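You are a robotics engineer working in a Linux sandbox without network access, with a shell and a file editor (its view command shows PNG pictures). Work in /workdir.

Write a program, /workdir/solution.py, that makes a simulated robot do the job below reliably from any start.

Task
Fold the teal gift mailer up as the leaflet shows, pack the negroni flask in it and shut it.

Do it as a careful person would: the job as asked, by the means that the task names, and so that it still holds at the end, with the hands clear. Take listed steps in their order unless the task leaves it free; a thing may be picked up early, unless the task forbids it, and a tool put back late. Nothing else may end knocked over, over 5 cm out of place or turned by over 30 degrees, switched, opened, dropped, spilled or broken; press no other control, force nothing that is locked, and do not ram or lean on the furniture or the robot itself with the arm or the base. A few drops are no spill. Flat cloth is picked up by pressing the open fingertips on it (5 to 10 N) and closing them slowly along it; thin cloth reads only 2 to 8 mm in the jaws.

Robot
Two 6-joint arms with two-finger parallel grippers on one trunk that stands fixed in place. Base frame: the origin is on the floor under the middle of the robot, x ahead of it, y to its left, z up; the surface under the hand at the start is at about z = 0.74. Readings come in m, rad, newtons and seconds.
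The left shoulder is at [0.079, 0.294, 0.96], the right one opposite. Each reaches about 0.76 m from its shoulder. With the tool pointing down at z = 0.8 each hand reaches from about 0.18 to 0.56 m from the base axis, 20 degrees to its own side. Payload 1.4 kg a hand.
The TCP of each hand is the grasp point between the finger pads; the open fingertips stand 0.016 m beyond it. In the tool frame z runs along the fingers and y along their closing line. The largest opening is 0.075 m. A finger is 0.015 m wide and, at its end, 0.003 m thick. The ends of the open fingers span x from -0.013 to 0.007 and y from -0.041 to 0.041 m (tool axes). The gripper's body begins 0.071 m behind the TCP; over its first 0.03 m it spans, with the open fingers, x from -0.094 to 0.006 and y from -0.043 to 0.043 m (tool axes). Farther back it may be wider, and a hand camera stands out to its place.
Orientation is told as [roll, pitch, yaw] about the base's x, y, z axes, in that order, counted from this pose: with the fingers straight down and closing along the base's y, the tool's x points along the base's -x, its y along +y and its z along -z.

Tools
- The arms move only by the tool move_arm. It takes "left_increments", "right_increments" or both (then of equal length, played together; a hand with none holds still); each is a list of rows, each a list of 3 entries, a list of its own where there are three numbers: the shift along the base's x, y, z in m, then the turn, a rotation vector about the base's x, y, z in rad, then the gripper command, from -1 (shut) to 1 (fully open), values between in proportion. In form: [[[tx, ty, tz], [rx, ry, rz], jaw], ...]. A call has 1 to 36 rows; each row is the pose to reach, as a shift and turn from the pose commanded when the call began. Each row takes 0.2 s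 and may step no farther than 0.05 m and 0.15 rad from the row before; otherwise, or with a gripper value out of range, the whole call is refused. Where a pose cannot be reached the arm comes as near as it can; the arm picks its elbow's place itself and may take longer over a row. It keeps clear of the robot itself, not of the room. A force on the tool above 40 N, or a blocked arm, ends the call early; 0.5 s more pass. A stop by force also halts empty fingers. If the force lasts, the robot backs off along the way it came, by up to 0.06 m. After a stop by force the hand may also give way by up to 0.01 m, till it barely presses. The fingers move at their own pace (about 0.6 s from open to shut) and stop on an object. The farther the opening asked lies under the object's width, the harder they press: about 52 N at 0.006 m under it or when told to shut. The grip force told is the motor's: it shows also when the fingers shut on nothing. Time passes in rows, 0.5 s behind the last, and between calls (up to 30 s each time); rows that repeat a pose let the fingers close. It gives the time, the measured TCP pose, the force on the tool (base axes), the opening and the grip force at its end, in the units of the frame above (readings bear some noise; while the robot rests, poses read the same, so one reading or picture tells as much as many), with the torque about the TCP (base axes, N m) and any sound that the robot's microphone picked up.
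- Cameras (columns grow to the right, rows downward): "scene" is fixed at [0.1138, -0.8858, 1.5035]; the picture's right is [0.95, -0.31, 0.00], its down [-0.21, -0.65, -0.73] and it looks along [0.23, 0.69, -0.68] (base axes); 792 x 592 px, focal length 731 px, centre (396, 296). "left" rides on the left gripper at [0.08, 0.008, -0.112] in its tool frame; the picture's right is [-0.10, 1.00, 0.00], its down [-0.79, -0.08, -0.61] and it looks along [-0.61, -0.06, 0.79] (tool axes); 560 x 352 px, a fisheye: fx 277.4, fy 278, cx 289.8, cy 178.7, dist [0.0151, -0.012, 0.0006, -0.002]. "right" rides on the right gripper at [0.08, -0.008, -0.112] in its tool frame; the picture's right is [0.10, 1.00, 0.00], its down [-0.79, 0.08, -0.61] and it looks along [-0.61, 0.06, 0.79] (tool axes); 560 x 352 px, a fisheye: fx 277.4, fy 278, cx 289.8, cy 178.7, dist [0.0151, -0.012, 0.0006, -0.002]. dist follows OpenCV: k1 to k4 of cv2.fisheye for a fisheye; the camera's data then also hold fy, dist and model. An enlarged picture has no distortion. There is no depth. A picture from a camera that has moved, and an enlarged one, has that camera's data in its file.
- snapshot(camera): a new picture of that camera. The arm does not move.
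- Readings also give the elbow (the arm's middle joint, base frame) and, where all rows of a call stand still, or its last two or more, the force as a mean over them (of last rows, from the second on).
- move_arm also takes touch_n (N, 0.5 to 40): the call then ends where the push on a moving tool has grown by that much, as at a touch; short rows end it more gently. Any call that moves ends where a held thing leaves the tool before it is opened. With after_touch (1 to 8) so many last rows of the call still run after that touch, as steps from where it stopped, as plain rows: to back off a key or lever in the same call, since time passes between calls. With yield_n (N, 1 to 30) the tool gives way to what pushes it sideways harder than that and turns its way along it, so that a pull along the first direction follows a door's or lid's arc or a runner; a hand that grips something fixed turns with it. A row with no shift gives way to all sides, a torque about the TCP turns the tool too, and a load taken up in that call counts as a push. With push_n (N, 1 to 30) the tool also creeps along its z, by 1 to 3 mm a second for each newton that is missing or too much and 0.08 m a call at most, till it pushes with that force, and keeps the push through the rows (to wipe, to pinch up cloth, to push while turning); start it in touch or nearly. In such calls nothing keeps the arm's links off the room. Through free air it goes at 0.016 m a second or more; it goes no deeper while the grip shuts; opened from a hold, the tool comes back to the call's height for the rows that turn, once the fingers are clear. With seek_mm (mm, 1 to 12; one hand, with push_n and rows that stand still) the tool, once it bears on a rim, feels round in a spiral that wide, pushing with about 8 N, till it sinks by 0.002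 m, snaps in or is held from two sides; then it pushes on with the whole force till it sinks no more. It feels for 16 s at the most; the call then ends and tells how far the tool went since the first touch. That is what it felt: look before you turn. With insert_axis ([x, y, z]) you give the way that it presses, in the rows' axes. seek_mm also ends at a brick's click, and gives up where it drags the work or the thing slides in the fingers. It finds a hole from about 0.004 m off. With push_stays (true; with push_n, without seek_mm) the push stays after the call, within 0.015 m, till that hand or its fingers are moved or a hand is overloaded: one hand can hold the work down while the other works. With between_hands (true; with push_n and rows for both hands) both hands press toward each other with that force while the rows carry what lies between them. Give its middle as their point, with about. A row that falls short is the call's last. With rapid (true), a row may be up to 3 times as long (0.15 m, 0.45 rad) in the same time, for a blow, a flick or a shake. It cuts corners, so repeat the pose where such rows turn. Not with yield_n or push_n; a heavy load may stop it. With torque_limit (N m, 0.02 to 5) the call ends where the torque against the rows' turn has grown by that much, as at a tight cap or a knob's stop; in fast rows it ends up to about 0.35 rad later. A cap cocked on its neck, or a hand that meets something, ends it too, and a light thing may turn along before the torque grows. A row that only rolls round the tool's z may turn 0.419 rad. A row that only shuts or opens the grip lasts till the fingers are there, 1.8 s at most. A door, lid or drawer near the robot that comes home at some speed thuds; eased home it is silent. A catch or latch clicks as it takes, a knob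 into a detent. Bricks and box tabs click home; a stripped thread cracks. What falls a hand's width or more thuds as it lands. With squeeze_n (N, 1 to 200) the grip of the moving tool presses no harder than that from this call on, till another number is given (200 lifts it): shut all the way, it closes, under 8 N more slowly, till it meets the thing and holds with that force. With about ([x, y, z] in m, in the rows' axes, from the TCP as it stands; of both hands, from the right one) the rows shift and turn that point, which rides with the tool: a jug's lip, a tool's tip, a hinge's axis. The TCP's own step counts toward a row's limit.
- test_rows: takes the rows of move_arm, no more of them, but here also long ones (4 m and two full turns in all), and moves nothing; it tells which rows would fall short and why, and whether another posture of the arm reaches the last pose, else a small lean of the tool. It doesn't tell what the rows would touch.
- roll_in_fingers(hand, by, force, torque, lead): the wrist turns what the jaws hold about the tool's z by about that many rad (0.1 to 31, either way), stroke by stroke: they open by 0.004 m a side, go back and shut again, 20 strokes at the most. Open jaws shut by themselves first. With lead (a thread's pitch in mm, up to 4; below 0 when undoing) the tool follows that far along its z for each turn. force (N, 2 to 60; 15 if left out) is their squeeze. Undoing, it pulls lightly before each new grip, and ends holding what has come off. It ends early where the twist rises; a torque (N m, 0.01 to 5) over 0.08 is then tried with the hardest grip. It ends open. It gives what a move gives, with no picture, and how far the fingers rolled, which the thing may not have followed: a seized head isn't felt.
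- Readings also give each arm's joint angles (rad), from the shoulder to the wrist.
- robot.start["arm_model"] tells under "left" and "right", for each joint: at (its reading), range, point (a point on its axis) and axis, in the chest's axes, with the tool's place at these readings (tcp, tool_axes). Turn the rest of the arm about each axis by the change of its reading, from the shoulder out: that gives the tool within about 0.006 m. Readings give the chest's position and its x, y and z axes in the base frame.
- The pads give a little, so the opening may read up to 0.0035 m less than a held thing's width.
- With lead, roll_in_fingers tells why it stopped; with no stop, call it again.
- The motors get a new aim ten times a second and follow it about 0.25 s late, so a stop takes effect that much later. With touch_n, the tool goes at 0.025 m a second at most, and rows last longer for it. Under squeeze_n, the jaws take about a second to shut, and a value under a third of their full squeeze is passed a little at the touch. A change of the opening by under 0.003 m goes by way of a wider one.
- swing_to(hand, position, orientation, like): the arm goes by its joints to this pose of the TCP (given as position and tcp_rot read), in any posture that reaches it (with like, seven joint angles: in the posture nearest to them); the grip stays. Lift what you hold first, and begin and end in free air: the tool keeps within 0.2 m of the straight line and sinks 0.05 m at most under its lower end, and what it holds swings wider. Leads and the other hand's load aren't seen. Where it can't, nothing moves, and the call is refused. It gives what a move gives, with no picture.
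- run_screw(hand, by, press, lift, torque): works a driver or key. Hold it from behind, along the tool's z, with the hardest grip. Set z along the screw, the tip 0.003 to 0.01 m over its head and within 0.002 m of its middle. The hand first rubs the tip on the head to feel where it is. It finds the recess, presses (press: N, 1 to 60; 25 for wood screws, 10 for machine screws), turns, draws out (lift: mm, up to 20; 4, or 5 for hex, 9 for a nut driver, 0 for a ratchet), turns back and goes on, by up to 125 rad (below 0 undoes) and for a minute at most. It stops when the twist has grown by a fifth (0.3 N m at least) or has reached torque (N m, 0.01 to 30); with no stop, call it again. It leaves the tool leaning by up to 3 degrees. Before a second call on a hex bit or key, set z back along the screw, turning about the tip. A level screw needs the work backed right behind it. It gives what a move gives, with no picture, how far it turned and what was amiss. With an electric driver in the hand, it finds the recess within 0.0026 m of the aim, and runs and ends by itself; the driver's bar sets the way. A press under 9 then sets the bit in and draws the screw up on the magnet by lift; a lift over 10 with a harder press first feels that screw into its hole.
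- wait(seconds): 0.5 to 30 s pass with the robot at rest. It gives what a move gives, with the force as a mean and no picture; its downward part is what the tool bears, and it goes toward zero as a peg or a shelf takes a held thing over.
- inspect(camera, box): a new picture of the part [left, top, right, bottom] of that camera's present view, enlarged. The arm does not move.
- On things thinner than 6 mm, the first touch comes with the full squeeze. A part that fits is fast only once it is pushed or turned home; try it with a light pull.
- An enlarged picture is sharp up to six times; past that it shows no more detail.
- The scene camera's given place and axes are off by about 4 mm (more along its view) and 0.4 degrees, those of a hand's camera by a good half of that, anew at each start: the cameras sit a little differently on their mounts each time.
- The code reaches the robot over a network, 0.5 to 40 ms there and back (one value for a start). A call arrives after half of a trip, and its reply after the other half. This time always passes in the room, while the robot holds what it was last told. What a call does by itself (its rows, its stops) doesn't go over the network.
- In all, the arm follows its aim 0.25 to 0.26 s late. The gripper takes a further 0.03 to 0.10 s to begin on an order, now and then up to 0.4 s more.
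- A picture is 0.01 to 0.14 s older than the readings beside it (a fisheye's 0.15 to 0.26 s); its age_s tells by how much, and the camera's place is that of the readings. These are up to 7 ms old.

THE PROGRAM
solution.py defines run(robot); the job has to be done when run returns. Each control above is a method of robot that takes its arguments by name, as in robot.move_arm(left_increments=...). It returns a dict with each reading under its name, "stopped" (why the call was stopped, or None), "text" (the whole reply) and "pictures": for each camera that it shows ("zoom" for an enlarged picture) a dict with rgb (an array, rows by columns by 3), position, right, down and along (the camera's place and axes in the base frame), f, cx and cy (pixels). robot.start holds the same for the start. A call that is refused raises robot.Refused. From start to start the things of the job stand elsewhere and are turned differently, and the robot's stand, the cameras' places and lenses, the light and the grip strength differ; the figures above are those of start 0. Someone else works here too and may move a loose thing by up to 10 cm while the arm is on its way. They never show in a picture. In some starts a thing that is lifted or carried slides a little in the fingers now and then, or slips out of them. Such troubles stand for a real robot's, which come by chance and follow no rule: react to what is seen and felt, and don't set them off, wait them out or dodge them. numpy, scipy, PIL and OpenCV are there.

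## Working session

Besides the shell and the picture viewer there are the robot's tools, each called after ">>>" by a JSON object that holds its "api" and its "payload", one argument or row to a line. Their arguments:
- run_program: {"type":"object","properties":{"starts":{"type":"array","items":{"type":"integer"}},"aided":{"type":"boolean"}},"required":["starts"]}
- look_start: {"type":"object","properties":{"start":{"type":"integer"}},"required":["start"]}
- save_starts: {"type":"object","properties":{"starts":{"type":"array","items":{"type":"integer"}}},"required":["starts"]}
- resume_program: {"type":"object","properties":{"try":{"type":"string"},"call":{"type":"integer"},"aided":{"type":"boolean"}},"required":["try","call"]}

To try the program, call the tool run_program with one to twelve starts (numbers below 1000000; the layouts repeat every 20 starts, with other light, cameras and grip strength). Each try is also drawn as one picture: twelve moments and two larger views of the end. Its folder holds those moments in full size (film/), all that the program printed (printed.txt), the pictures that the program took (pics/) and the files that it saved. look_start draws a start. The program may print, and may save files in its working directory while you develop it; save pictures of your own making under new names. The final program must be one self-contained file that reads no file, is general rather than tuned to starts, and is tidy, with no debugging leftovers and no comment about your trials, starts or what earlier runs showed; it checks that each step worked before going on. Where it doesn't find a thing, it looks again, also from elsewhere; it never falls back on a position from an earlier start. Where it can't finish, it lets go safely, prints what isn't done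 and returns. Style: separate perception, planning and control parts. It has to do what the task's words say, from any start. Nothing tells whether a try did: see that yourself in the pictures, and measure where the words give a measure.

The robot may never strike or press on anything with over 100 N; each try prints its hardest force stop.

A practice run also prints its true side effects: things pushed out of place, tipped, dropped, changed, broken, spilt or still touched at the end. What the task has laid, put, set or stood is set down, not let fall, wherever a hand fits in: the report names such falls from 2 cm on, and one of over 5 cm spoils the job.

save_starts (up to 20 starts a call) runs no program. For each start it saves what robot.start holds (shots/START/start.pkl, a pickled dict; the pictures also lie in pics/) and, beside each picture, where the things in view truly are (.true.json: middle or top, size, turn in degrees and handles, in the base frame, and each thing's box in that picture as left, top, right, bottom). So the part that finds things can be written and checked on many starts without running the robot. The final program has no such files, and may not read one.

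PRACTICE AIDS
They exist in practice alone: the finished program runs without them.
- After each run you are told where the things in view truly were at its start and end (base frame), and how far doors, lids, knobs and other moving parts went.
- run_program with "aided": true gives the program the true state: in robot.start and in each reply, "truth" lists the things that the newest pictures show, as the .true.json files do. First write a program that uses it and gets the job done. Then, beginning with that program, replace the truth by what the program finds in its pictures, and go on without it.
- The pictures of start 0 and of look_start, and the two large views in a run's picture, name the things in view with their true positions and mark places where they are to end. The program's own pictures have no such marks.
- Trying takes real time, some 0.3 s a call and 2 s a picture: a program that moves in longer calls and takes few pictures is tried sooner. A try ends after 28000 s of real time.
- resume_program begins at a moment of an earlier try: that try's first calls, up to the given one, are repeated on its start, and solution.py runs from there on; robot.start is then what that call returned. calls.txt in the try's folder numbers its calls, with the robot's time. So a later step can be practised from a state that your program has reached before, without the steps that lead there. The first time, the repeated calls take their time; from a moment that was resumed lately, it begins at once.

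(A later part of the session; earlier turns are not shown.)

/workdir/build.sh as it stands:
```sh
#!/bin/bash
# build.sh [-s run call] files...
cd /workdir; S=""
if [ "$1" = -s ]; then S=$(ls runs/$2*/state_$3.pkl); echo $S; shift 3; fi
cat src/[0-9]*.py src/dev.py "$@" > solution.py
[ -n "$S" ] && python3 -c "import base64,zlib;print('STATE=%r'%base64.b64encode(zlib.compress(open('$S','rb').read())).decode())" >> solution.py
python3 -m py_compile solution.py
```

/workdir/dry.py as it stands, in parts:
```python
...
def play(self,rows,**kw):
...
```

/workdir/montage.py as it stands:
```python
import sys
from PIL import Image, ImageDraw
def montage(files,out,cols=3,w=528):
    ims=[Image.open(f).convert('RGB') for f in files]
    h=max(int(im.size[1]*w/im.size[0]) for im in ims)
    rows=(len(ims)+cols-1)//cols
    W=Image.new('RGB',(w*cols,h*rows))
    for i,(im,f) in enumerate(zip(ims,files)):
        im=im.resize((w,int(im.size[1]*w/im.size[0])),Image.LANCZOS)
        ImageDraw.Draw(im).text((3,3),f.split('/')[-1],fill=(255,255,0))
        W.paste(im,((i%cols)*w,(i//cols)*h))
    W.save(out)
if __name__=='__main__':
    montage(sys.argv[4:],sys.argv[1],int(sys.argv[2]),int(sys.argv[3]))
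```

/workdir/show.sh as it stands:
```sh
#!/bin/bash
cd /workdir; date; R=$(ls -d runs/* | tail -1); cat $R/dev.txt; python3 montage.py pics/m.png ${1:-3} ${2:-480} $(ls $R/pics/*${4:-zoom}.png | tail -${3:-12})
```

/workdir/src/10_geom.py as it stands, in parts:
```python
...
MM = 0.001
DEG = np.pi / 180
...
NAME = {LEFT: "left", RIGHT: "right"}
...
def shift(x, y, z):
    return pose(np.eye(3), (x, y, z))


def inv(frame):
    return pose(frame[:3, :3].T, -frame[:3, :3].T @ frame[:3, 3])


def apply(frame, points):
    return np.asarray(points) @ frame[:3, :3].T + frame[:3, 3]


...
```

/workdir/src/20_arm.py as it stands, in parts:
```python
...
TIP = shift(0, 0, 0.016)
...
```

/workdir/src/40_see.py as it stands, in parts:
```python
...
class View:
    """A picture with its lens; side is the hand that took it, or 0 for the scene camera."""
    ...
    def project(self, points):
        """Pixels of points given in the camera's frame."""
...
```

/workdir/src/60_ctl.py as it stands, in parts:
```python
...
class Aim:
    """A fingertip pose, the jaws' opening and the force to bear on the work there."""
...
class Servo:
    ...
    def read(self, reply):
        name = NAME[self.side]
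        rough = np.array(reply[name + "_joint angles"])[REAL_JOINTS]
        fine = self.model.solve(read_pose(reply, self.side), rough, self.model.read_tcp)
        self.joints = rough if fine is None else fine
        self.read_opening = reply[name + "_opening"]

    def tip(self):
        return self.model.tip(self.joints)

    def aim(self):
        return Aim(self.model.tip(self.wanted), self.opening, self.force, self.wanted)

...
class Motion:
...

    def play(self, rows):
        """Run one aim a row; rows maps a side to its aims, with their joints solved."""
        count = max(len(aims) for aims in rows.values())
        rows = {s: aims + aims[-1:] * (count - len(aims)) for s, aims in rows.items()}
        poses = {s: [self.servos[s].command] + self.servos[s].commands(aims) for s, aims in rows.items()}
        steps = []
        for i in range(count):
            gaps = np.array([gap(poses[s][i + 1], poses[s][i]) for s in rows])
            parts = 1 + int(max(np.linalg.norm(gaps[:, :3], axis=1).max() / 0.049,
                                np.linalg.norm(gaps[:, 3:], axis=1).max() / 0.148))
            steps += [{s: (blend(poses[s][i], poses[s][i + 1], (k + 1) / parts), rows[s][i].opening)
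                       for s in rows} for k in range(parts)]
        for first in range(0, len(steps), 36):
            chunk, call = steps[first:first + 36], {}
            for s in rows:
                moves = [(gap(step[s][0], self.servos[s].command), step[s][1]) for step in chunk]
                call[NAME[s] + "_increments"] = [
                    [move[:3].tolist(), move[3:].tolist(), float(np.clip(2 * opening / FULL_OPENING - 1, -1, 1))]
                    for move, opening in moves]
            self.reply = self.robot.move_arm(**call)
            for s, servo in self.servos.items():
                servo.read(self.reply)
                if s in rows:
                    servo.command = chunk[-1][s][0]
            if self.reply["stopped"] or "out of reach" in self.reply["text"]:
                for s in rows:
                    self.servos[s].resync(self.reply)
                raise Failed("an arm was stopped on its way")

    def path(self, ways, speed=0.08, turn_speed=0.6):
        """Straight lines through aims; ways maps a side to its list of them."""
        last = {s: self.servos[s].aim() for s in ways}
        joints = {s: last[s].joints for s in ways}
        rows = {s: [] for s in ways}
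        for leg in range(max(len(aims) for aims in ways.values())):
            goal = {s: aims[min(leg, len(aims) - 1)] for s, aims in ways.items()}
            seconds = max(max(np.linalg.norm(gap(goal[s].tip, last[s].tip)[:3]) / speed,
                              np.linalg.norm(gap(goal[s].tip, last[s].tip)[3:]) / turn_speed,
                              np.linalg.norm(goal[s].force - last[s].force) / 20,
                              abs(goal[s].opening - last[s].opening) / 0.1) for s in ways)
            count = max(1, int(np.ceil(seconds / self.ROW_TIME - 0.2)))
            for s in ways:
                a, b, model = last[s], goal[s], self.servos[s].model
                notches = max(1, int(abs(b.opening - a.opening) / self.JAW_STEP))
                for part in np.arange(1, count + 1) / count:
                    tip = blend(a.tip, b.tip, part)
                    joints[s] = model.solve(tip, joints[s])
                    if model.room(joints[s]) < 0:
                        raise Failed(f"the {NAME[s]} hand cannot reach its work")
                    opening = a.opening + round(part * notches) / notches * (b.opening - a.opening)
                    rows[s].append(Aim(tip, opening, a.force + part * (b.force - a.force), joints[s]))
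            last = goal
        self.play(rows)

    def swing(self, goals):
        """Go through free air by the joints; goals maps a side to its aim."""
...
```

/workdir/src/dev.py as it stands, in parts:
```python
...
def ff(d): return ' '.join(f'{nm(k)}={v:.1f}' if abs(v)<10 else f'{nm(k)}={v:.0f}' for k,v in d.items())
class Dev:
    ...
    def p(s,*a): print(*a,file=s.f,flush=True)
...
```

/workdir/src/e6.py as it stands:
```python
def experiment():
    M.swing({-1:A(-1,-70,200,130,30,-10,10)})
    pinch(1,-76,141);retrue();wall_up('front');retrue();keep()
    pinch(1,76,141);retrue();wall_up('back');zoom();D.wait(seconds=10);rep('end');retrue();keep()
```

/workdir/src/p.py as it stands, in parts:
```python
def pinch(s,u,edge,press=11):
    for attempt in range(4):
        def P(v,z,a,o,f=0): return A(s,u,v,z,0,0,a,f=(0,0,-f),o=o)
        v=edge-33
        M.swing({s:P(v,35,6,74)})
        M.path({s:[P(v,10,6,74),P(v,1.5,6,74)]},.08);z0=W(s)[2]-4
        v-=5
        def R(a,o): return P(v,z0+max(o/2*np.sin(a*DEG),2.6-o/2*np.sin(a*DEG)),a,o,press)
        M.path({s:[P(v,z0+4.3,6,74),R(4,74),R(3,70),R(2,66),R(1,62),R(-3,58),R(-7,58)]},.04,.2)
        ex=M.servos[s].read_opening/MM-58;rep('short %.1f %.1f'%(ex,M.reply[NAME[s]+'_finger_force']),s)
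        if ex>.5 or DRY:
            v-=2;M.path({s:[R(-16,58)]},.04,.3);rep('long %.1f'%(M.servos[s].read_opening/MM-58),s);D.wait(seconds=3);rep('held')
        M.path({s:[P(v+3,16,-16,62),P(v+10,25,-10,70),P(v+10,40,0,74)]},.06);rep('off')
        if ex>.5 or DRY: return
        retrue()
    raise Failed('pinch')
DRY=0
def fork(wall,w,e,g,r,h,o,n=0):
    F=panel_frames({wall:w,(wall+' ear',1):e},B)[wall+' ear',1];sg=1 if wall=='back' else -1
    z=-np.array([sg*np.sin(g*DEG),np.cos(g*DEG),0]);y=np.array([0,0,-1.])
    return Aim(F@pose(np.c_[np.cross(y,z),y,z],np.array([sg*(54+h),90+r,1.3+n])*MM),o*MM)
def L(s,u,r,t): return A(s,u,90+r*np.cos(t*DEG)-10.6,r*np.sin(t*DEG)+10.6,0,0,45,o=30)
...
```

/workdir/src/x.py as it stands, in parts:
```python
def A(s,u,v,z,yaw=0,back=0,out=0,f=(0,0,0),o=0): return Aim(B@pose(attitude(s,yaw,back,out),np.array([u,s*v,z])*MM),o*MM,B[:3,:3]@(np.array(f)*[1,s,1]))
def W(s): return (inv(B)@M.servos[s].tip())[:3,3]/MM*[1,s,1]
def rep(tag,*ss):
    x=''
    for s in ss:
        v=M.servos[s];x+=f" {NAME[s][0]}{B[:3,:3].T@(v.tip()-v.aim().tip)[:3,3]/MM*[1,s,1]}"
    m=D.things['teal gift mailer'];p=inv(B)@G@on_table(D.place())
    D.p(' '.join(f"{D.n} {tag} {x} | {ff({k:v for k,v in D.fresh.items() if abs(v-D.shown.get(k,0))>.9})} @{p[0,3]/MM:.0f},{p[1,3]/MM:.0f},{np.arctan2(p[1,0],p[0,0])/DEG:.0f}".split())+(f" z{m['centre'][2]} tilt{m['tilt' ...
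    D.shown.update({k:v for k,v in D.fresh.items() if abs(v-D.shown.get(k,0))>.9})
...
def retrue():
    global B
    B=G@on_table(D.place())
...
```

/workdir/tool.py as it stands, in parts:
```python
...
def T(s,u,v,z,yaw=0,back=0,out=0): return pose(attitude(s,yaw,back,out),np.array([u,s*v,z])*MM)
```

>>> {"api": "resume_program", "payload": {
  "try": "009_start0",
  "call": 59,
  "aided": true
}}

```text
start 0: the program ran to its end; ended at 86 s after 16 calls; force stops 0; side effects: gift is still touched; gift left front ear is still touched; picture: runs/031_start0/film.png
truly, at the start (base frame, m): teal gift mailer middle [0.29, -0.026, 0.741], turned -94.0 degrees; negroni flask middle [0.45, 0.341, 0.753], turned 97.0 degrees; teal gift mailer inside top [0.294, -0.026, 0.743], turned -94.0 degrees; teal gift mailer left inner wall middle [0.303, 0.156, 0.741], turned to 0.0 degrees (shut 90.0, open 0.0); teal gift mailer left wall top middle [0.301, 0.126, 0.741], turned to 0.0 degrees (shut 90.0, open 0.0); teal gift mailer left outer wall middle [0.299, 0.095, 0.741], turned to -0.0 degrees (shut 90.0, open 0.0); teal gift mailer left back ear middle [0.378, 0.082, 0.741], turned to 0.0 degrees (shut 90.0, open 0.0); teal gift mailer right outer wall middle [0.282, -0.146, 0.741], turned to -0.0 degrees (shut 90.0, open 0.0); teal gift mailer right front ear middle [0.203, -0.133, 0.741], turned to -0.0 degrees (shut 90.0, open 0.0); teal gift mailer front wall middle [0.209, -0.02, 0.741], turned to 0.0 degrees (shut 90.0, open 0.0); teal gift mailer left front ear middle [0.218, 0.093, 0.741], turned to -0.0 degrees (shut 90.0, open 0.0); teal gift mailer right wall top middle [0.28, -0.177, 0.741], turned to 0.0 degrees (shut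 90.0, open 0.0); teal gift mailer left lid wing middle [0.459, 0.065, 0.741], turned to 0.0 degrees (shut 90.0, open 0.0); teal gift mailer right back ear middle [0.363, -0.144, 0.741], turned to 0.0 degrees (shut 90.0, open 0.0); teal gift mailer back wall middle [0.372, -0.031, 0.741], turned to -0.0 degrees (shut 90.0, open 0.0); teal gift mailer right inner wall middle [0.278, -0.207, 0.741], turned to 0.0 degrees (shut 90.0, open 0.0)
truly, at the end (base frame, m): teal gift mailer middle [0.372, -0.016, 0.741], turned -83.0 degrees; negroni flask middle [0.45, 0.341, 0.753], turned 97.0 degrees; teal gift mailer inside top [0.376, -0.015, 0.743], turned -83.0 degrees; teal gift mailer left front ear middle [0.279, 0.088, 0.743], turned to 2.5 degrees (shut 90.0, open 0.0); teal gift mailer back wall middle [0.453, -0.007, 0.741], turned to 0.0 degrees (shut 90.0, open 0.0); teal gift mailer left wall top middle [0.355, 0.135, 0.742], turned to 0.0 degrees (shut 90.0, open 0.0); teal gift mailer left outer wall middle [0.358, 0.104, 0.742], turned to 0.1 degrees (shut 90.0, open 0.0); teal gift mailer left inner wall middle [0.351, 0.165, 0.742], turned to 0.0 degrees (shut 90.0, open 0.0); teal gift mailer right outer wall middle [0.386, -0.136, 0.742], turned to 0.2 degrees (shut 90.0, open 0.0); teal gift mailer right back ear middle [0.464, -0.12, 0.742], turned to 0.3 degrees (shut 90.0, open 0.0); teal gift mailer front wall middle [0.291, -0.025, 0.741], turned to 0.0 degrees (shut 90.0, open 0.0); teal gift mailer right wall top middle [0.389, -0.167, 0.742], turned to 0.0 degrees (shut 90.0, open 0.0); teal gift mailer right front ear middle [0.305, -0.138, 0.742], turned to 0.1 degrees (shut 90.0, open 0.0); teal gift mailer right inner wall middle [0.393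, -0.197, 0.742], turned to 0.0 degrees (shut 90.0, open 0.0); teal gift mailer lid middle [0.532, 0.002, 0.742], turned to -0.0 degrees (shut 90.0, open 0.0); teal gift mailer right lid wing middle [0.545, -0.099, 0.742], turned to 0.2 degrees (shut 90.0, open 0.0)
truly, parts that move: teal gift mailer left inner wall turns from 90 (shut) to 0 (open) degrees: 0 at the start, 0 to 0 on the way, 0 at the end; teal gift mailer left wall top turns from 90 (shut) to 0 (open) degrees: 0 at the start, 0 to 0 on the way, 0 at the end; teal gift mailer left outer wall turns from 90 (shut) to 0 (open) degrees: -0 at the start, -0 to 0.2 on the way, 0.1 at the end; teal gift mailer left back ear turns from 90 (shut) to 0 (open) degrees: 0 at the start, 0 to 0.1 on the way, 0.1 at the end; teal gift mailer right outer wall turns from 90 (shut) to 0 (open) degrees: -0 at the start, -0 to 0.2 on the way, 0.2 at the end; teal gift mailer right front ear turns from 90 (shut) to 0 (open) degrees: -0 at the start, -0 to 0.1 on the way, 0.1 at the end; teal gift mailer front wall turns from 90 (shut) to 0 (open) degrees: 0 at the start, 0 to 0.2 on the way, 0 at the end; teal gift mailer left front ear turns from 90 (shut) to 0 (open) degrees: -0 at the start, -0 to 23.9 on the way, 2.5 at the end
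```

```bash
cd /workdir; ./show.sh 4 400 8
```

```text
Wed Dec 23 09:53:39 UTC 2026
64 short 0.5 3.3 l[-2.9 4.7 1. ] | Lfear=12 @0,0,-0
65 off | Lfear=0.0 @1,-3,-0
68 short 1.1 6.2 l[-3.1 4.1 0.3] | Lfear=12 @1,0,-0
69 long 0.2 l[-2.6 3.9 0.9] | Lfear=24 @1,0,-0
70 held | @1,0,-0
71 off | Lfear=7.7 @0,-2,-0
73 hold [-2.5, -2.7, 19.0] l[-0.5 -0.9 0.9] r[-1.7 1. -0.5] | @0,0,-0
74 fork l[-13.9 13. -12.3] | Lfear=2.5 @-1,-9,7
Traceback (most recent call last):
  File "solution.py", line 736, in run
    experiment()
    ~~~~~~~~~~^^
  File "solution.py", line 781, in experiment
    pinch(1,-76,141);retrue();wall_up('front');retrue();keep()
                              ~~~~~~~^^^^^^^^^
  File "solution.py", line 768, in wall_up
    M.path({1:[L(1,u,47,4),L(1,u,44,12),L(1,u,41,22),L(1,u,38,32),L(1,u,33,42),fork(wall,0,45,10,r+2,h-2,6)]},.04);rep('fork',1);assert DRY or D.folds[wall+' ear',1]>20;zoom(u,90,90)
                                                                                                                                        ^^^^^^^^^^^^^^^^^^^^^^^^^^^^^^^^
AssertionError
```

View /workdir/pics/m.png

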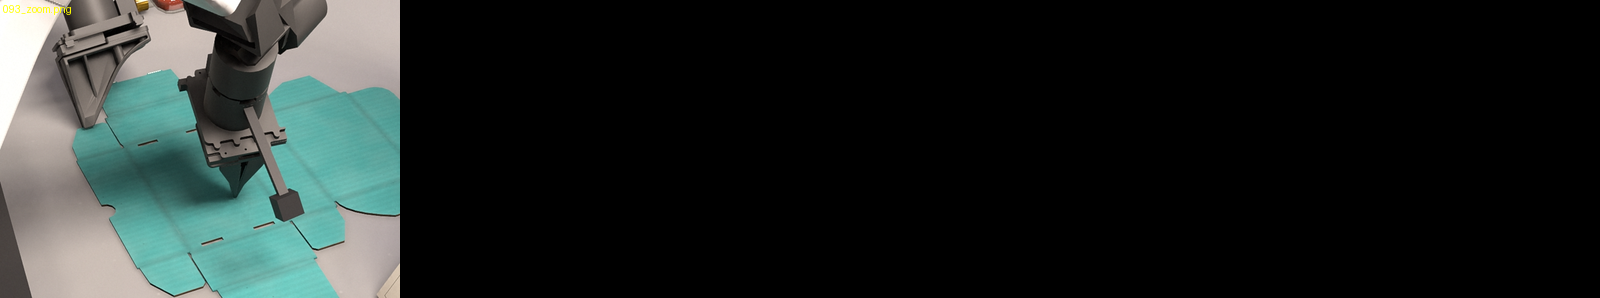

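```bash
cd /workdir; python3 - <<'E'
s=open('src/p.py').read()
s=s.replace("L(1,u,47,4),L(1,u,44,12),L(1,u,41,22),L(1,u,38,32),L(1,u,33,42),","L(1,u,43,5),L(1,u,43,14),L(1,u,43,26),L(1,u,42,38),L(1,u,41,47),fork(wall,0,47,3,30,24,20,7),")
s=s.replace("v-=2;M.path({s:[R(-16,58)]},.04,.3);rep('long %.1f'%(M.servos[s].read_opening/MM-58),s)","v-=4;M.path({s:[R(-22,54)]},.04,.3);rep('long %.1f'%(M.servos[s].read_opening/MM-54),s)")
s=s.replace("P(v+3,16,-16,62),P(v+10,25,-10,70),P(v+10,40,0,74)","P(v+3,19,-20,60),P(v+12,28,-12,70),P(v+12,45,0,74)").replace("ex>.5","ex>.1")
open('src/p.py','w').write(s)
E
./build.sh -s 009 59 src/x.py src/p.py src/e6.py; timeout 250 python3 dry.py | tail
```

```text
runs/009_start0/state_59.pkl
75 M.path({1:[fork(wall,w,0,g,r,h,0) for w in (95,105 [((room, 1), 3)]
dry done
```

>>> {"api": "resume_program", "payload": {
  "try": "009_start0",
  "call": 59,
  "aided": true
}}

```text
start 0: the program ran to its end; ended at 80 s after 12 calls; force stops 0; side effects: gift is still touched; picture: runs/032_start0/film.png
truly, at the start (base frame, m): teal gift mailer middle [0.29, -0.026, 0.741], turned -94.0 degrees; negroni flask middle [0.45, 0.341, 0.753], turned 97.0 degrees; teal gift mailer inside top [0.294, -0.026, 0.743], turned -94.0 degrees; teal gift mailer left inner wall middle [0.303, 0.156, 0.741], turned to 0.0 degrees (shut 90.0, open 0.0); teal gift mailer left wall top middle [0.301, 0.126, 0.741], turned to 0.0 degrees (shut 90.0, open 0.0); teal gift mailer left outer wall middle [0.299, 0.095, 0.741], turned to -0.0 degrees (shut 90.0, open 0.0); teal gift mailer left back ear middle [0.378, 0.082, 0.741], turned to 0.0 degrees (shut 90.0, open 0.0); teal gift mailer right outer wall middle [0.282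, -0.146, 0.741], turned to -0.0 degrees (shut 90.0, open 0.0); teal gift mailer right front ear middle [0.203, -0.133, 0.741], turned to -0.0 degrees (shut 90.0, open 0.0); teal gift mailer front wall middle [0.209, -0.02, 0.741], turned to 0.0 degrees (shut 90.0, open 0.0); teal gift mailer left front ear middle [0.218, 0.093, 0.741], turned to -0.0 degrees (shut 90.0, open 0.0); teal gift mailer right wall top middle [0.28, -0.177, 0.741], turned to 0.0 degrees (shut 90.0, open 0.0); teal gift mailer left lid wing middle [0.459, 0.065, 0.741], turned to 0.0 degrees (shut 90.0, open 0.0); teal gift mailer right back ear middle [0.363, -0.144, 0.741], turned to 0.0 degrees (shut 90.0, open 0.0); teal gift mailer back wall middle [0.372, -0.031, 0.741], turned to -0.0 degrees (shut 90.0, open 0.0); teal gift mailer right inner wall middle [0.278, -0.207, 0.741], turned to 0.0 degrees (shut 90.0, open 0.0)
truly, at the end (base frame, m): teal gift mailer middle [0.373, -0.006, 0.741], turned -90.0 degrees; negroni flask middle [0.45, 0.341, 0.753], turned 97.0 degrees; teal gift mailer inside top [0.377, -0.006, 0.743], turned -90.0 degrees; teal gift mailer left front ear middle [0.292, 0.107, 0.742], turned to 2.2 degrees (shut 90.0, open 0.0); teal gift mailer back wall middle [0.455, -0.005, 0.741], turned to 0.0 degrees (shut 90.0, open 0.0); teal gift mailer right outer wall middle [0.374, -0.127, 0.741], turned to 0.0 degrees (shut 90.0, open 0.0); teal gift mailer left outer wall middle [0.372, 0.115, 0.742], turned to 0.1 degrees (shut 90.0, open 0.0); teal gift mailer right back ear middle [0.454, -0.119, 0.742], turned to 0.1 degrees (shut 90.0, open 0.0); teal gift mailer left wall top middle [0.372, 0.146, 0.742], turned to 0.0 degrees (shut 90.0, open 0.0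); teal gift mailer front wall middle [0.292, -0.006, 0.742], turned to 0.0 degrees (shut 90.0, open 0.0); teal gift mailer left inner wall middle [0.372, 0.176, 0.742], turned to 0.0 degrees (shut 90.0, open 0.0); teal gift mailer right wall top middle [0.374, -0.158, 0.742], turned to -0.0 degrees (shut 90.0, open 0.0); teal gift mailer right front ear middle [0.293, -0.12, 0.742], turned to 0.0 degrees (shut 90.0, open 0.0); teal gift mailer right inner wall middle [0.374, -0.188, 0.742], turned to -0.0 degrees (shut 90.0, open 0.0); teal gift mailer lid middle [0.534, -0.005, 0.742], turned to 0.0 degrees (shut 90.0, open 0.0); teal gift mailer right lid wing middle [0.536, -0.107, 0.742], turned to 0.1 degrees (shut 90.0, open 0.0)
truly, parts that move: teal gift mailer left inner wall turns from 90 (shut) to 0 (open) degrees: 0 at the start, 0 to 0 on the way, 0 at the end; teal gift mailer left wall top turns from 90 (shut) to 0 (open) degrees: 0 at the start, 0 to 0 on the way, 0 at the end; teal gift mailer left outer wall turns from 90 (shut) to 0 (open) degrees: -0 at the start, -0 to 0.1 on the way, 0.1 at the end; teal gift mailer left back ear turns from 90 (shut) to 0 (open) degrees: 0 at the start, 0 to 0.1 on the way, 0.1 at the end; teal gift mailer right outer wall turns from 90 (shut) to 0 (open) degrees: -0 at the start, -0 to -0 on the way, 0 at the end; teal gift mailer right front ear turns from 90 (shut) to 0 (open) degrees: -0 at the start, -0 to -0 on the way, 0 at the end; teal gift mailer front wall turns from 90 (shut) to 0 (open) degrees: 0 at the start, 0 to 0.2 on the way, 0 at the end; teal gift mailer left front ear turns from 90 (shut) to 0 (open) degrees: -0 at the start, -0 to 12.5 on the way, 2.2 at the end
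```

```bash
cd /workdir; ./show.sh 4 400 8
```

```text
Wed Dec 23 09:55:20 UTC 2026
64 short 0.5 4.4 l[-3.1 4.8 0.9] | Lfear=12 @0,0,-0
65 long 0.0 l[-2.5 5. 1.8] | Lfear=2.4 @1,-2,-0
66 held | @1,-2,-0
67 off | @1,-4,-0
69 hold [-3.2, -3.7, 19.5] l[-0.9 -0.7 -1.3] r[-2.2 1.3 -0.4] | @0,0,-0
70 fork l[-6.3 1.7 -2. ] | @0,0,-0
Traceback (most recent call last):
  File "solution.py", line 736, in run
    experiment()
    ~~~~~~~~~~^^
  File "solution.py", line 781, in experiment
    pinch(1,-76,141);retrue();wall_up('front');retrue();keep()
                              ~~~~~~~^^^^^^^^^
  File "solution.py", line 768, in wall_up
    M.path({1:[L(1,u,43,5),L(1,u,43,14),L(1,u,43,26),L(1,u,42,38),L(1,u,41,47),fork(wall,0,47,3,30,24,20,7),fork(wall,0,45,10,r+2,h-2,6)]},.04);rep('fork',1);assert DRY or D.folds[wall+' ear',1]>20;zoom(u,90,90)
                                                                                                                                                                     ^^^^^^^^^^^^^^^^^^^^^^^^^^^^^^^^
AssertionError
```

View /workdir/pics/m.png

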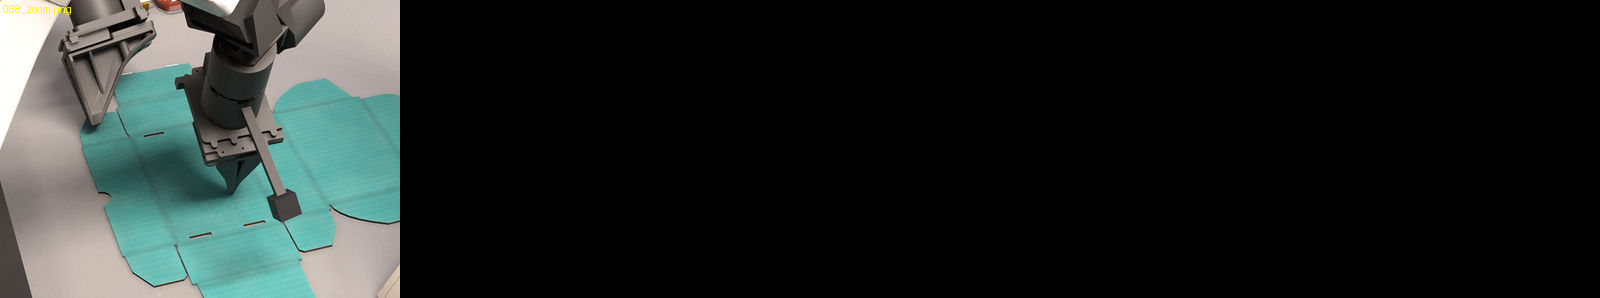

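```bash
cd /workdir; python3 - <<'E'
s=open('src/60_ctl.py').read()
s=s.replace("def play(self, rows):","def play(self, rows, **options):").replace("move_arm(**call)","move_arm(**call, **options)")
s=s.replace("turn_speed=0.6):","turn_speed=0.6, **options):").replace("        self.play(rows)\n","        self.play(rows, **options)\n")
open('src/60_ctl.py','w').write(s)
s=open('src/p.py').read()
s=s[s.rindex('DRY=0'):]
s='''def pinch(s,u,edge,press=12,sq=8,top=22,end=50,back=0):
    for attempt in range(3):
        def P(v,z,a,o,f=0): return A(s,u,v,z,0,back,a,f=(0,0,-f),o=o)
        v=edge-33
        M.swing({s:P(v,35,6,74)})
        M.path({s:[P(v,10,6,74),P(v,1.5,6,74)]},.08,squeeze_n=sq);z0=W(s)[2]-4
        v-=5
        def R(a,o): return P(v-32*(1-np.cos(a*DEG)),z0+max(35*np.sin(a*DEG),2.6-30*np.sin(a*DEG)),a,o,press)
        M.path({s:[P(v,z0+4.3,6,74),R(4,74),R(3,70),R(2,66),R(1,60),R(-2,end+4),R(-6,end),R(-top,end)]},.04,.25)
        o1=M.servos[s].read_opening/MM;f1=dict(D.fresh)
        M.servos[s].read(r:=D.wait(seconds=2));o2=M.servos[s].read_opening/MM;fo=r[NAME[s]+'_finger_force']
        rep(f'pinch {s} {u} p{press} sq{sq}: o {o1:.1f} {o2:.1f} F {fo}')
        M.path({s:[P(v-1,19,-top,max(o2+5,60)),P(v+8,28,-12,74),P(v+8,45,0,74)]},.06);rep('off');retrue()
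        if fo>2.5 or DRY: return
'''+s
open('src/p.py','w').write(s)
E
cat > src/e7.py <<'E'
def experiment():
    park=lambda s:M.swing({s:A(s,-70,200,130,30,-10,10)})
    park(-1);pinch(1,-76,141,12,6);pinch(1,76,141,12,10);pinch(1,0,211,12,8,30,58)
    park(1);pinch(-1,-76,141,16,10);pinch(-1,76,141,16,6);pinch(-1,0,211,12,8,30,58)
E
./build.sh -s 009 59 src/x.py src/p.py src/e7.py; timeout 250 python3 dry.py | tail
```

```text
runs/009_start0/state_59.pkl
82 M.path({s:[P(v-1,19,-top,max(o2+5,60)),P(v+8,28,-1 [((jump, -1), -611)]
83 M.swing({s:P(v,35,6,74)}) [(((finger, -1, 2), (leaf, 5)), 7), (((finger, -1, 3), (leaf, 5)), 11), ((rail, (leaf, 5)), 13)]
84 M.path({s:[P(v,10,6,74),P(v,1.5,6,74)]},.08,squeez [(((finger, -1, 2), (leaf, 5)), 1), (((finger, -1, 3), (leaf, 5)), 1), ((rail, (leaf, 5)), 2)]
85 M.path({s:[P(v,z0+4.3,6,74),R(4,74),R(3,70),R(2,66 [(((finger, -1, 2), (leaf, 5)), 2), (((finger, -1, 3), (leaf, 5)), 2), ((rail, (leaf, 5)), 5)]
87 M.path({s:[P(v-1,19,-top,max(o2+5,60)),P(v+8,28,-1 [((jump, -1), -929), (((finger, -1, 2), (leaf, 5)), 11)]
88 M.swing({s:P(v,35,6,74)}) [(((finger, -1, 3), (leaf, 14)), -5), (((finger, -1, 2), (leaf, 14)), -5), (((finger, -1, 3), (leaf, 0)), -2)]
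89 M.path({s:[P(v,10,6,74),P(v,1.5,6,74)]},.08,squeez [(((finger, -1, 3), (leaf, 14)), -7), (((finger, -1, 2), (leaf, 14)), -5), ((rail, (leaf, 14)), -2)]
90 M.path({s:[P(v,z0+4.3,6,74),R(4,74),R(3,70),R(2,66 [(((finger, -1, 3), (leaf, 14)), -2), (((finger, -1, 2), (leaf, 14)), 0), ((rail, (leaf, 14)), 3)]
92 M.path({s:[P(v-1,19,-top,max(o2+5,60)),P(v+8,28,-1 [((jump, -1), -604), (((finger, -1, 3), (leaf, 14)), 0), (((finger, -1, 2), (leaf, 14)), 0)]
dry done
```

```bash
cd /workdir; sed -i 's/pinch(-1,0,211,12,8,30,58)/pinch(-1,0,211,12,8,30,58,-15)/; s/pinch(-1,76,141,16,6)/pinch(-1,72,141,16,6)/' src/e7.py; ./build.sh -s 009 59 src/x.py src/p.py src/e7.py
```

```text
runs/009_start0/state_59.pkl
```

>>> {"api": "resume_program", "payload": {
  "try": "009_start0",
  "call": 59,
  "aided": true
}}

```text
start 0: the program ran to its end; ended at 220 s after 73 calls; force stops 0; side effects: none; picture: runs/033_start0/film.png
truly, at the start (base frame, m): teal gift mailer middle [0.29, -0.026, 0.741], turned -94.0 degrees; negroni flask middle [0.45, 0.341, 0.753], turned 97.0 degrees; teal gift mailer inside top [0.294, -0.026, 0.743], turned -94.0 degrees; teal gift mailer left inner wall middle [0.303, 0.156, 0.741], turned to 0.0 degrees (shut 90.0, open 0.0); teal gift mailer left wall top middle [0.301, 0.126, 0.741], turned to 0.0 degrees (shut 90.0, open 0.0); teal gift mailer left outer wall middle [0.299, 0.095, 0.741], turned to -0.0 degrees (shut 90.0, open 0.0); teal gift mailer left back ear middle [0.378, 0.082, 0.741], turned to 0.0 degrees (shut 90.0, open 0.0); teal gift mailer right outer wall middle [0.282, -0.146, 0.741], turned to -0.0 degrees (shut 90.0, open 0.0); teal gift mailer right front ear middle [0.203, -0.133, 0.741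], turned to -0.0 degrees (shut 90.0, open 0.0); teal gift mailer front wall middle [0.209, -0.02, 0.741], turned to 0.0 degrees (shut 90.0, open 0.0); teal gift mailer left front ear middle [0.218, 0.093, 0.741], turned to -0.0 degrees (shut 90.0, open 0.0); teal gift mailer right wall top middle [0.28, -0.177, 0.741], turned to 0.0 degrees (shut 90.0, open 0.0); teal gift mailer left lid wing middle [0.459, 0.065, 0.741], turned to 0.0 degrees (shut 90.0, open 0.0); teal gift mailer right back ear middle [0.363, -0.144, 0.741], turned to 0.0 degrees (shut 90.0, open 0.0); teal gift mailer back wall middle [0.372, -0.031, 0.741], turned to -0.0 degrees (shut 90.0, open 0.0); teal gift mailer right inner wall middle [0.278, -0.207, 0.741], turned to 0.0 degrees (shut 90.0, open 0.0)
truly, at the end (base frame, m): teal gift mailer middle [0.374, 0.004, 0.742], turned -93.0 degrees; negroni flask middle [0.45, 0.341, 0.753], turned 97.0 degrees; teal gift mailer inside top [0.378, 0.003, 0.743], turned -93.0 degrees; teal gift mailer right inner wall middle [0.365, -0.178, 0.746], turned to 7.6 degrees (shut 90.0, open 0.0); teal gift mailer right wall top middle [0.366, -0.148, 0.742], turned to 1.8 degrees (shut 90.0, open 0.0); teal gift mailer right outer wall middle [0.368, -0.117, 0.742], turned to -0.0 degrees (shut 90.0, open 0.0); teal gift mailer right front ear middle [0.288, -0.105, 0.747], turned to 14.3 degrees (shut 90.0, open 0.0); teal gift mailer right back ear middle [0.448, -0.114, 0.742], turned to 0.3 degrees (shut 90.0, open 0.0); teal gift mailer left front ear middle [0.3, 0.12, 0.748], turned to 15.1 degrees (shut 90.0, open 0.0); teal gift mailer left inner wall middle [0.384, 0.185, 0.748], turned to 3.5 degrees (shut 90.0, open 0.0); teal gift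 mailer left wall top middle [0.382, 0.155, 0.742], turned to 8.0 degrees (shut 90.0, open 0.0); teal gift mailer left outer wall middle [0.38, 0.124, 0.742], turned to -0.0 degrees (shut 90.0, open 0.0); teal gift mailer right lid wing middle [0.531, -0.107, 0.742], turned to 0.2 degrees (shut 90.0, open 0.0); teal gift mailer front wall middle [0.293, 0.008, 0.742], turned to 0.0 degrees (shut 90.0, open 0.0); teal gift mailer back wall middle [0.456, -0.001, 0.742], turned to -0.0 degrees (shut 90.0, open 0.0); teal gift mailer left back ear middle [0.46, 0.112, 0.747], turned to 12.5 degrees (shut 90.0, open 0.0)
truly, parts that move: teal gift mailer left inner wall turns from 90 (shut) to 0 (open) degrees: 0 at the start, -0.6 to 17.5 on the way, 3.5 at the end; teal gift mailer left wall top turns from 90 (shut) to 0 (open) degrees: 0 at the start, 0 to 25.4 on the way, 8 at the end; teal gift mailer left outer wall turns from 90 (shut) to 0 (open) degrees: -0 at the start, -0.1 to 0.2 on the way, -0 at the end; teal gift mailer left back ear turns from 90 (shut) to 0 (open) degrees: 0 at the start, 0 to 32.2 on the way, 12.5 at the end; teal gift mailer right outer wall turns from 90 (shut) to 0 (open) degrees: -0 at the start, -0.1 to 0.2 on the way, -0 at the end; teal gift mailer right front ear turns from 90 (shut) to 0 (open) degrees: -0 at the start, -0 to 33.2 on the way, 14.3 at the end; teal gift mailer front wall turns from 90 (shut) to 0 (open) degrees: 0 at the start, 0 to 0.2 on the way, 0 at the end; teal gift mailer left front ear turns from 90 (shut) to 0 (open) degrees: -0 at the start, -0 to 36.5 on the way, 15.1 at the end
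```

```bash
cd /workdir; cat $(ls -d runs/* | tail -1)/dev.txt
```

```text
65 pinch 1 -76 p12 sq6: o 48.7 49.0 F 0.1 | @-1,3,-1
66 off | @-1,1,-0
70 pinch 1 -76 p12 sq6: o 49.6 49.6 F 0.1 | Lfear=6.8 @-0,1,-1
71 off | @1,0,-0
75 pinch 1 -76 p12 sq6: o 55.7 55.7 F 3.8 | Lfear=36 @0,-1,-0
76 off | Lfear=15 @0,-2,-0
80 pinch 1 76 p12 sq10: o 59.1 58.0 F 6.4 | Lbear=32 @-0,1,-0
81 off | Lbear=12 @-1,-2,-0
85 pinch 1 0 p12 sq8: o 57.4 57.4 F 0.1 | @0,-1,-0
86 off | @0,-1,-0
90 pinch 1 0 p12 sq8: o 57.7 57.4 F 2.5 | Linner=16 Ltop=20 @-0,0,-0
91 off | Linner=1.3 Ltop=4.8 @-0,-1,-0
95 pinch 1 0 p12 sq8: o 59.6 59.4 F 2.5 | Linner=18 Ltop=25 @-0,1,-0
96 off | Linner=3.4 Ltop=7.9 @-0,2,-0
101 pinch -1 -76 p16 sq10: o 51.8 49.6 F 0.0 | Rfear=2.6 @-1,-3,1
102 off | @0,-2,1
106 pinch -1 -76 p16 sq10: o 49.8 49.8 F 0.0 | Rfear=10 @1,4,-1
107 off | @1,6,-2
111 pinch -1 -76 p16 sq10: o 50.1 50.1 F 1.5 | Rfear=33 @2,3,-0
112 off | Rfear=14 @2,6,-1
116 pinch -1 72 p16 sq6: o 50.1 50.1 F 0.1 | @0,-1,-0
117 off | @-0,1,-0
121 pinch -1 72 p16 sq6: o 49.0 48.7 F 0.1 | @0,-1,-0
122 off | @-1,1,-0
126 pinch -1 72 p16 sq6: o 50.4 50.4 F 0.1 | @0,-1,-0
127 off | @-1,-0,-0
131 pinch -1 0 p12 sq8: o 59.1 59.1 F 3.0 | Rinner=24 Rtop=15 @2,-2,-1
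132 off | Rinner=7.6 Rtop=1.8 @2,-3,-1
```

```bash
cd /workdir; python3 - <<'E'
s=open('src/p.py').read()
s=s[s.rindex('DRY=0'):]
s='''def pad(s,u,v,z,out,back=0,f=(0,0,0),o=30):
    """aim such that the outer pad's edge is at v and the lowest corner at z"""
    a=A(s,u,v,z,0,back,out,f=f,o=o);R=a.tip[:3,:3];e=R@[0,s*o/2,0]
    lowest=min((R@[x,s*(o/2+y),0])[2] for x in(-5,4) for y in(0,2))
    a.tip[:3,3]-=np.r_[e[:2],lowest]*MM;return a
def padat(s,ref,aim): return np.array(ref)+B[:3,:3].T@(M.servos[s].tip()-aim.tip)[:3,3]/MM*[1,s,1]
def pry(s,u,hinge,r,out=12,f=6,top=36,back=0):
    def P(t,d,z,f=0): return pad(s,u,hinge+(r+d)*np.cos(t*DEG),z+(r+d)*np.sin(t*DEG),out,back,(0,-f*np.cos(t*DEG),-f*np.sin(t*DEG)))
    M.path({s:[P(0,8,25),P(0,4,5),P(0,3,-2.5)]},.08);z0=padat(s,(0,0,-2.5),P(0,3,-2.5))[2]
    M.path({s:[P(0,-2,z0-1,f/2),P(0,-2,z0-2,f),P(0,-2,z0-2,f),P(0,-3,z0-.5,f),P(0,-3,z0+1,f)]+[P(t,-3,z0+1,f) for t in np.linspace(0,top,5)[1:]]},.04)
    D.wait(seconds=1);rep(f'pry {s} {u} out{out} f{f} z0 {z0:.1f}',s)
    M.path({s:[P(top,12,0),P(top/2,12,10)]},.08);rep('off');retrue()
def holder(s,u,v,att=(90,0,25),f=12):
    M.swing({s:A(s,u,v,70,*att)});M.path({s:[A(s,u,v,14,*att),A(s,u,v,4,*att),A(s,u,v,4,*att,f=(0,0,-f))]})
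def up(s,d=60):
    a=M.servos[s].aim();M.path({s:[Aim(shift(0,0,.006)@a.tip,a.opening),Aim(shift(0,0,d*MM)@a.tip,a.opening)]},.12)
'''+s
open('src/p.py','w').write(s)
E
cat > src/e7.py <<'E'
def experiment():
    for s,outs in((1,(12,20,12)),(-1,(8,12,12))):
        for (u,hu,hinge,r,top,b),out in zip(((-73,-45,90,51,36,0),(73,45,90,51,36,0),(0,0,110,101,25,-15*(s<0))),outs):
            M.swing({s:pad(s,u,hinge+r+8,40,out,b)})
            holder(-s,hu,20);pry(s,u,hinge,r,out,6,top,b);up(-s)
E
./build.sh -s 009 59 src/x.py src/p.py src/e7.py; timeout 250 python3 dry.py | grep -v leaf| tail
```

```text
runs/009_start0/state_59.pkl
dry done
```

>>> {"api": "resume_program", "payload": {
  "try": "009_start0",
  "call": 59,
  "aided": true
}}

```text
start 0: the program ran to its end; ended at 144 s after 49 calls; force stops 0; side effects: none; picture: runs/034_start0/film.png
truly, at the start (base frame, m): teal gift mailer middle [0.29, -0.026, 0.741], turned -94.0 degrees; negroni flask middle [0.45, 0.341, 0.753], turned 97.0 degrees; teal gift mailer inside top [0.294, -0.026, 0.743], turned -94.0 degrees; teal gift mailer left inner wall middle [0.303, 0.156, 0.741], turned to 0.0 degrees (shut 90.0, open 0.0); teal gift mailer left wall top middle [0.301, 0.126, 0.741], turned to 0.0 degrees (shut 90.0, open 0.0); teal gift mailer left outer wall middle [0.299, 0.095, 0.741], turned to -0.0 degrees (shut 90.0, open 0.0); teal gift mailer left back ear middle [0.378, 0.082, 0.741], turned to 0.0 degrees (shut 90.0, open 0.0); teal gift mailer right outer wall middle [0.282, -0.146, 0.741], turned to -0.0 degrees (shut 90.0, open 0.0); teal gift mailer right front ear middle [0.203, -0.133, 0.741], turned to -0.0 degrees (shut 90.0, open 0.0); teal gift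 mailer front wall middle [0.209, -0.02, 0.741], turned to 0.0 degrees (shut 90.0, open 0.0); teal gift mailer left front ear middle [0.218, 0.093, 0.741], turned to -0.0 degrees (shut 90.0, open 0.0); teal gift mailer right wall top middle [0.28, -0.177, 0.741], turned to 0.0 degrees (shut 90.0, open 0.0); teal gift mailer left lid wing middle [0.459, 0.065, 0.741], turned to 0.0 degrees (shut 90.0, open 0.0); teal gift mailer right back ear middle [0.363, -0.144, 0.741], turned to 0.0 degrees (shut 90.0, open 0.0); teal gift mailer back wall middle [0.372, -0.031, 0.741], turned to -0.0 degrees (shut 90.0, open 0.0); teal gift mailer right inner wall middle [0.278, -0.207, 0.741], turned to 0.0 degrees (shut 90.0, open 0.0)
truly, at the end (base frame, m): teal gift mailer middle [0.372, -0.002, 0.742], turned -90.0 degrees; negroni flask middle [0.45, 0.341, 0.753], turned 97.0 degrees; teal gift mailer inside top [0.376, -0.002, 0.743], turned -90.0 degrees; teal gift mailer right inner wall middle [0.371, -0.184, 0.744], turned to 1.3 degrees (shut 90.0, open 0.0); teal gift mailer right wall top middle [0.371, -0.154, 0.742], turned to 1.2 degrees (shut 90.0, open 0.0); teal gift mailer right outer wall middle [0.372, -0.123, 0.742], turned to 0.6 degrees (shut 90.0, open 0.0); teal gift mailer back wall middle [0.454, -0.002, 0.741], turned to 0.0 degrees (shut 90.0, open 0.0); teal gift mailer front wall middle [0.291, -0.001, 0.742], turned to 0.1 degrees (shut 90.0, open 0.0); teal gift mailer left outer wall middle [0.373, 0.119, 0.742], turned to 0.3 degrees (shut 90.0, open 0.0); teal gift mailer right front ear middle [0.291, -0.114, 0.746], turned to 10.1 degrees (shut 90.0, open 0.0); teal gift mailer right back ear middle [0.452, -0.116, 0.744], turned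 to 5.1 degrees (shut 90.0, open 0.0); teal gift mailer left back ear middle [0.453, 0.111, 0.742], turned to 0.0 degrees (shut 90.0, open 0.0); teal gift mailer left front ear middle [0.293, 0.112, 0.742], turned to 0.0 degrees (shut 90.0, open 0.0); teal gift mailer left wall top middle [0.373, 0.15, 0.742], turned to 0.0 degrees (shut 90.0, open 0.0); teal gift mailer left inner wall middle [0.373, 0.18, 0.742], turned to -0.0 degrees (shut 90.0, open 0.0); teal gift mailer lid middle [0.534, -0.003, 0.742], turned to 0.0 degrees (shut 90.0, open 0.0)
truly, parts that move: teal gift mailer left inner wall turns from 90 (shut) to 0 (open) degrees: 0 at the start, 0 to 0 on the way, -0 at the end; teal gift mailer left wall top turns from 90 (shut) to 0 (open) degrees: 0 at the start, 0 to 0 on the way, 0 at the end; teal gift mailer left outer wall turns from 90 (shut) to 0 (open) degrees: -0 at the start, -0 to 0.3 on the way, 0.3 at the end; teal gift mailer left back ear turns from 90 (shut) to 0 (open) degrees: 0 at the start, 0 to 0.1 on the way, 0 at the end; teal gift mailer right outer wall turns from 90 (shut) to 0 (open) degrees: -0 at the start, -0 to 0.6 on the way, 0.6 at the end; teal gift mailer right front ear turns from 90 (shut) to 0 (open) degrees: -0 at the start, -0 to 10.1 on the way, 10.1 at the end; teal gift mailer front wall turns from 90 (shut) to 0 (open) degrees: 0 at the start, 0 to 0.2 on the way, 0.1 at the end; teal gift mailer left front ear turns from 90 (shut) to 0 (open) degrees: -0 at the start, -0 to -0 on the way, 0 at the end
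```

```bash
cd /workdir; cat $(ls -d runs/* | tail -1)/dev.txt
```

```text
66 pry 1 -73 out12 f6 z0 -2.5 l[ 4.6 -7.2 1.8] | @0,1,-0
67 off | @0,1,-0
74 pry 1 73 out20 f6 z0 -1.7 l[ 1.2 -6.4 -1.3] | @0,0,-0
75 off | @0,0,-0
82 pry 1 0 out12 f6 z0 -2.7 l[ 2.5 -10.1 0.6] | @0,0,-0
83 off | @0,0,-0
90 pry -1 -73 out8 f6 z0 -0.8 r[ 1.4 -4.5 1.2] | Rfear=10 @0,0,-0
91 off | @0,-1,-0
98 pry -1 73 out12 f6 z0 -0.4 r[-1.4 -4.9 -1.7] | Rbear=5.1 @0,0,-0
99 off | @0,0,-0
106 pry -1 0 out12 f6 z0 -1.1 r[ -0.5 -10.3 1.4] | Rinner=1.3 Rtop=1.3 @0,0,-0
107 off | @0,0,-0
```

```bash
cd /workdir; cat >> src/x.py <<'E'
def close(s,y=0,w=46):
    v0=View(dict(model='fisheye',dist=[0.0151,-0.012,0.0006,-0.002],f=277.4,fy=278,cx=289.8,cy=178.7,rgb=np.zeros((1,1,3))),s)
    x,y=v0.project(apply(inv(arms[s].mount)@TIP,[[0,y*MM,0]]))[0];D.inspect(camera=NAME[s],box=[x-w,y-w*.63,x+w,y+w*.63])
E
cat > src/e7.py <<'E'
def experiment():
    s=1
    for u,hu,out,f in((-73,-45,12,11),(73,45,12,11)):
        M.swing({s:pad(s,u,149,40,out)});holder(-s,hu,20)
        def P(t,d,z,f=0): return pad(s,u,90+(51+d)*np.cos(t*DEG),z+(51+d)*np.sin(t*DEG),out,0,(0,-f*np.cos(t*DEG),-f*np.sin(t*DEG)))
        def st(t): D.p(D.n,t,padat(s,(0,0,0),P(0,0,0)),M.reply['left_wrist_force'],M.reply['right_wrist_force'],'%.1f'%(M.servos[s].read_opening/MM),ff({k:v for k,v in D.fresh.items() if abs(v)>.3}));close(s,15)
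        M.path({s:[P(0,8,25),P(0,4,5),P(0,3,-4)]},.08);z0=padat(s,(0,0,0),P(0,0,0))[2];st('touch')
        M.path({s:[P(0,-4,z0-1,f/2),P(0,-4,z0-1.5,f),P(0,-4,z0-1.5,f)]},.04);st('seat')
        for t in(2,5,9,14,20,28): M.path({s:[P(t,-4,z0,f)]},.04);st(t)
        M.path({s:[P(30,12,0),P(20,12,20)]},.08);up(-s);retrue()
E
./build.sh -s 009 59 src/x.py src/p.py src/e7.py; timeout 250 python3 dry.py | grep -v leaf| tail -2
```

```text
runs/009_start0/state_59.pkl
99 28 [-0.  -9.5 18.1] [-0.7, 0.4, 0.1] [-0.2, -0.1, 0.3] 30.0 
dry done
```

>>> {"api": "resume_program", "payload": {
  "try": "009_start0",
  "call": 59,
  "aided": true
}}

```text
start 0: the program ran to its end; ended at 91 s after 43 calls; force stops 0; side effects: none; picture: runs/035_start0/film.png
truly, at the start (base frame, m): teal gift mailer middle [0.29, -0.026, 0.741], turned -94.0 degrees; negroni flask middle [0.45, 0.341, 0.753], turned 97.0 degrees; teal gift mailer inside top [0.294, -0.026, 0.743], turned -94.0 degrees; teal gift mailer left inner wall middle [0.303, 0.156, 0.741], turned to 0.0 degrees (shut 90.0, open 0.0); teal gift mailer left wall top middle [0.301, 0.126, 0.741], turned to 0.0 degrees (shut 90.0, open 0.0); teal gift mailer left outer wall middle [0.299, 0.095, 0.741], turned to -0.0 degrees (shut 90.0, open 0.0); teal gift mailer left back ear middle [0.378, 0.082, 0.741], turned to 0.0 degrees (shut 90.0, open 0.0); teal gift mailer right outer wall middle [0.282, -0.146, 0.741], turned to -0.0 degrees (shut 90.0, open 0.0); teal gift mailer right front ear middle [0.203, -0.133, 0.741], turned to -0.0 degrees (shut 90.0, open 0.0); teal gift mailer front wall middle [0.209, -0.02, 0.741], turned to 0.0 degrees (shut 90.0, open 0.0); teal gift mailer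 left front ear middle [0.218, 0.093, 0.741], turned to -0.0 degrees (shut 90.0, open 0.0); teal gift mailer right wall top middle [0.28, -0.177, 0.741], turned to 0.0 degrees (shut 90.0, open 0.0); teal gift mailer left lid wing middle [0.459, 0.065, 0.741], turned to 0.0 degrees (shut 90.0, open 0.0); teal gift mailer right back ear middle [0.363, -0.144, 0.741], turned to 0.0 degrees (shut 90.0, open 0.0); teal gift mailer back wall middle [0.372, -0.031, 0.741], turned to -0.0 degrees (shut 90.0, open 0.0); teal gift mailer right inner wall middle [0.278, -0.207, 0.741], turned to 0.0 degrees (shut 90.0, open 0.0)
truly, at the end (base frame, m): teal gift mailer middle [0.372, -0.002, 0.742], turned -90.0 degrees; negroni flask middle [0.45, 0.341, 0.753], turned 97.0 degrees; teal gift mailer inside top [0.376, -0.002, 0.743], turned -90.0 degrees; teal gift mailer left back ear middle [0.453, 0.111, 0.744], turned to 6.3 degrees (shut 90.0, open 0.0); teal gift mailer back wall middle [0.454, -0.002, 0.741], turned to 0.0 degrees (shut 90.0, open 0.0); teal gift mailer left outer wall middle [0.373, 0.119, 0.742], turned to 0.0 degrees (shut 90.0, open 0.0); teal gift mailer left wall top middle [0.373, 0.15, 0.742], turned to 0.0 degrees (shut 90.0, open 0.0); teal gift mailer left inner wall middle [0.373, 0.18, 0.742], turned to -0.0 degrees (shut 90.0, open 0.0); teal gift mailer left lid wing middle [0.535, 0.099, 0.742], turned to 0.1 degrees (shut 90.0, open 0.0); teal gift mailer right back ear middle [0.452, -0.116, 0.742], turned to 0.1 degrees (shut 90.0, open 0.0); teal gift mailer right outer wall middle [0.371, -0.123, 0.742], turned to 0.0 degrees (shut 90.0, open 0.0); teal gift mailer lid middle [0.534, -0.003, 0.742], turned to 0.0 degrees (shut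 90.0, open 0.0); teal gift mailer front wall middle [0.291, -0.001, 0.742], turned to 0.0 degrees (shut 90.0, open 0.0); teal gift mailer right wall top middle [0.371, -0.154, 0.742], turned to -0.0 degrees (shut 90.0, open 0.0); teal gift mailer right lid wing middle [0.534, -0.105, 0.742], turned to 0.0 degrees (shut 90.0, open 0.0); teal gift mailer left front ear middle [0.293, 0.112, 0.744], turned to 5.5 degrees (shut 90.0, open 0.0)
truly, parts that move: teal gift mailer left inner wall turns from 90 (shut) to 0 (open) degrees: 0 at the start, 0 to 0 on the way, -0 at the end; teal gift mailer left wall top turns from 90 (shut) to 0 (open) degrees: 0 at the start, 0 to 0 on the way, 0 at the end; teal gift mailer left outer wall turns from 90 (shut) to 0 (open) degrees: -0 at the start, -0 to -0 on the way, 0 at the end; teal gift mailer left back ear turns from 90 (shut) to 0 (open) degrees: 0 at the start, 0 to 22.4 on the way, 6.3 at the end; teal gift mailer right outer wall turns from 90 (shut) to 0 (open) degrees: -0 at the start, -0 to -0 on the way, 0 at the end; teal gift mailer right front ear turns from 90 (shut) to 0 (open) degrees: -0 at the start, -0 to -0 on the way, 0 at the end; teal gift mailer front wall turns from 90 (shut) to 0 (open) degrees: 0 at the start, 0 to 0.2 on the way, 0 at the end; teal gift mailer left front ear turns from 90 (shut) to 0 (open) degrees: -0 at the start, -0 to 24 on the way, 5.5 at the end
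```

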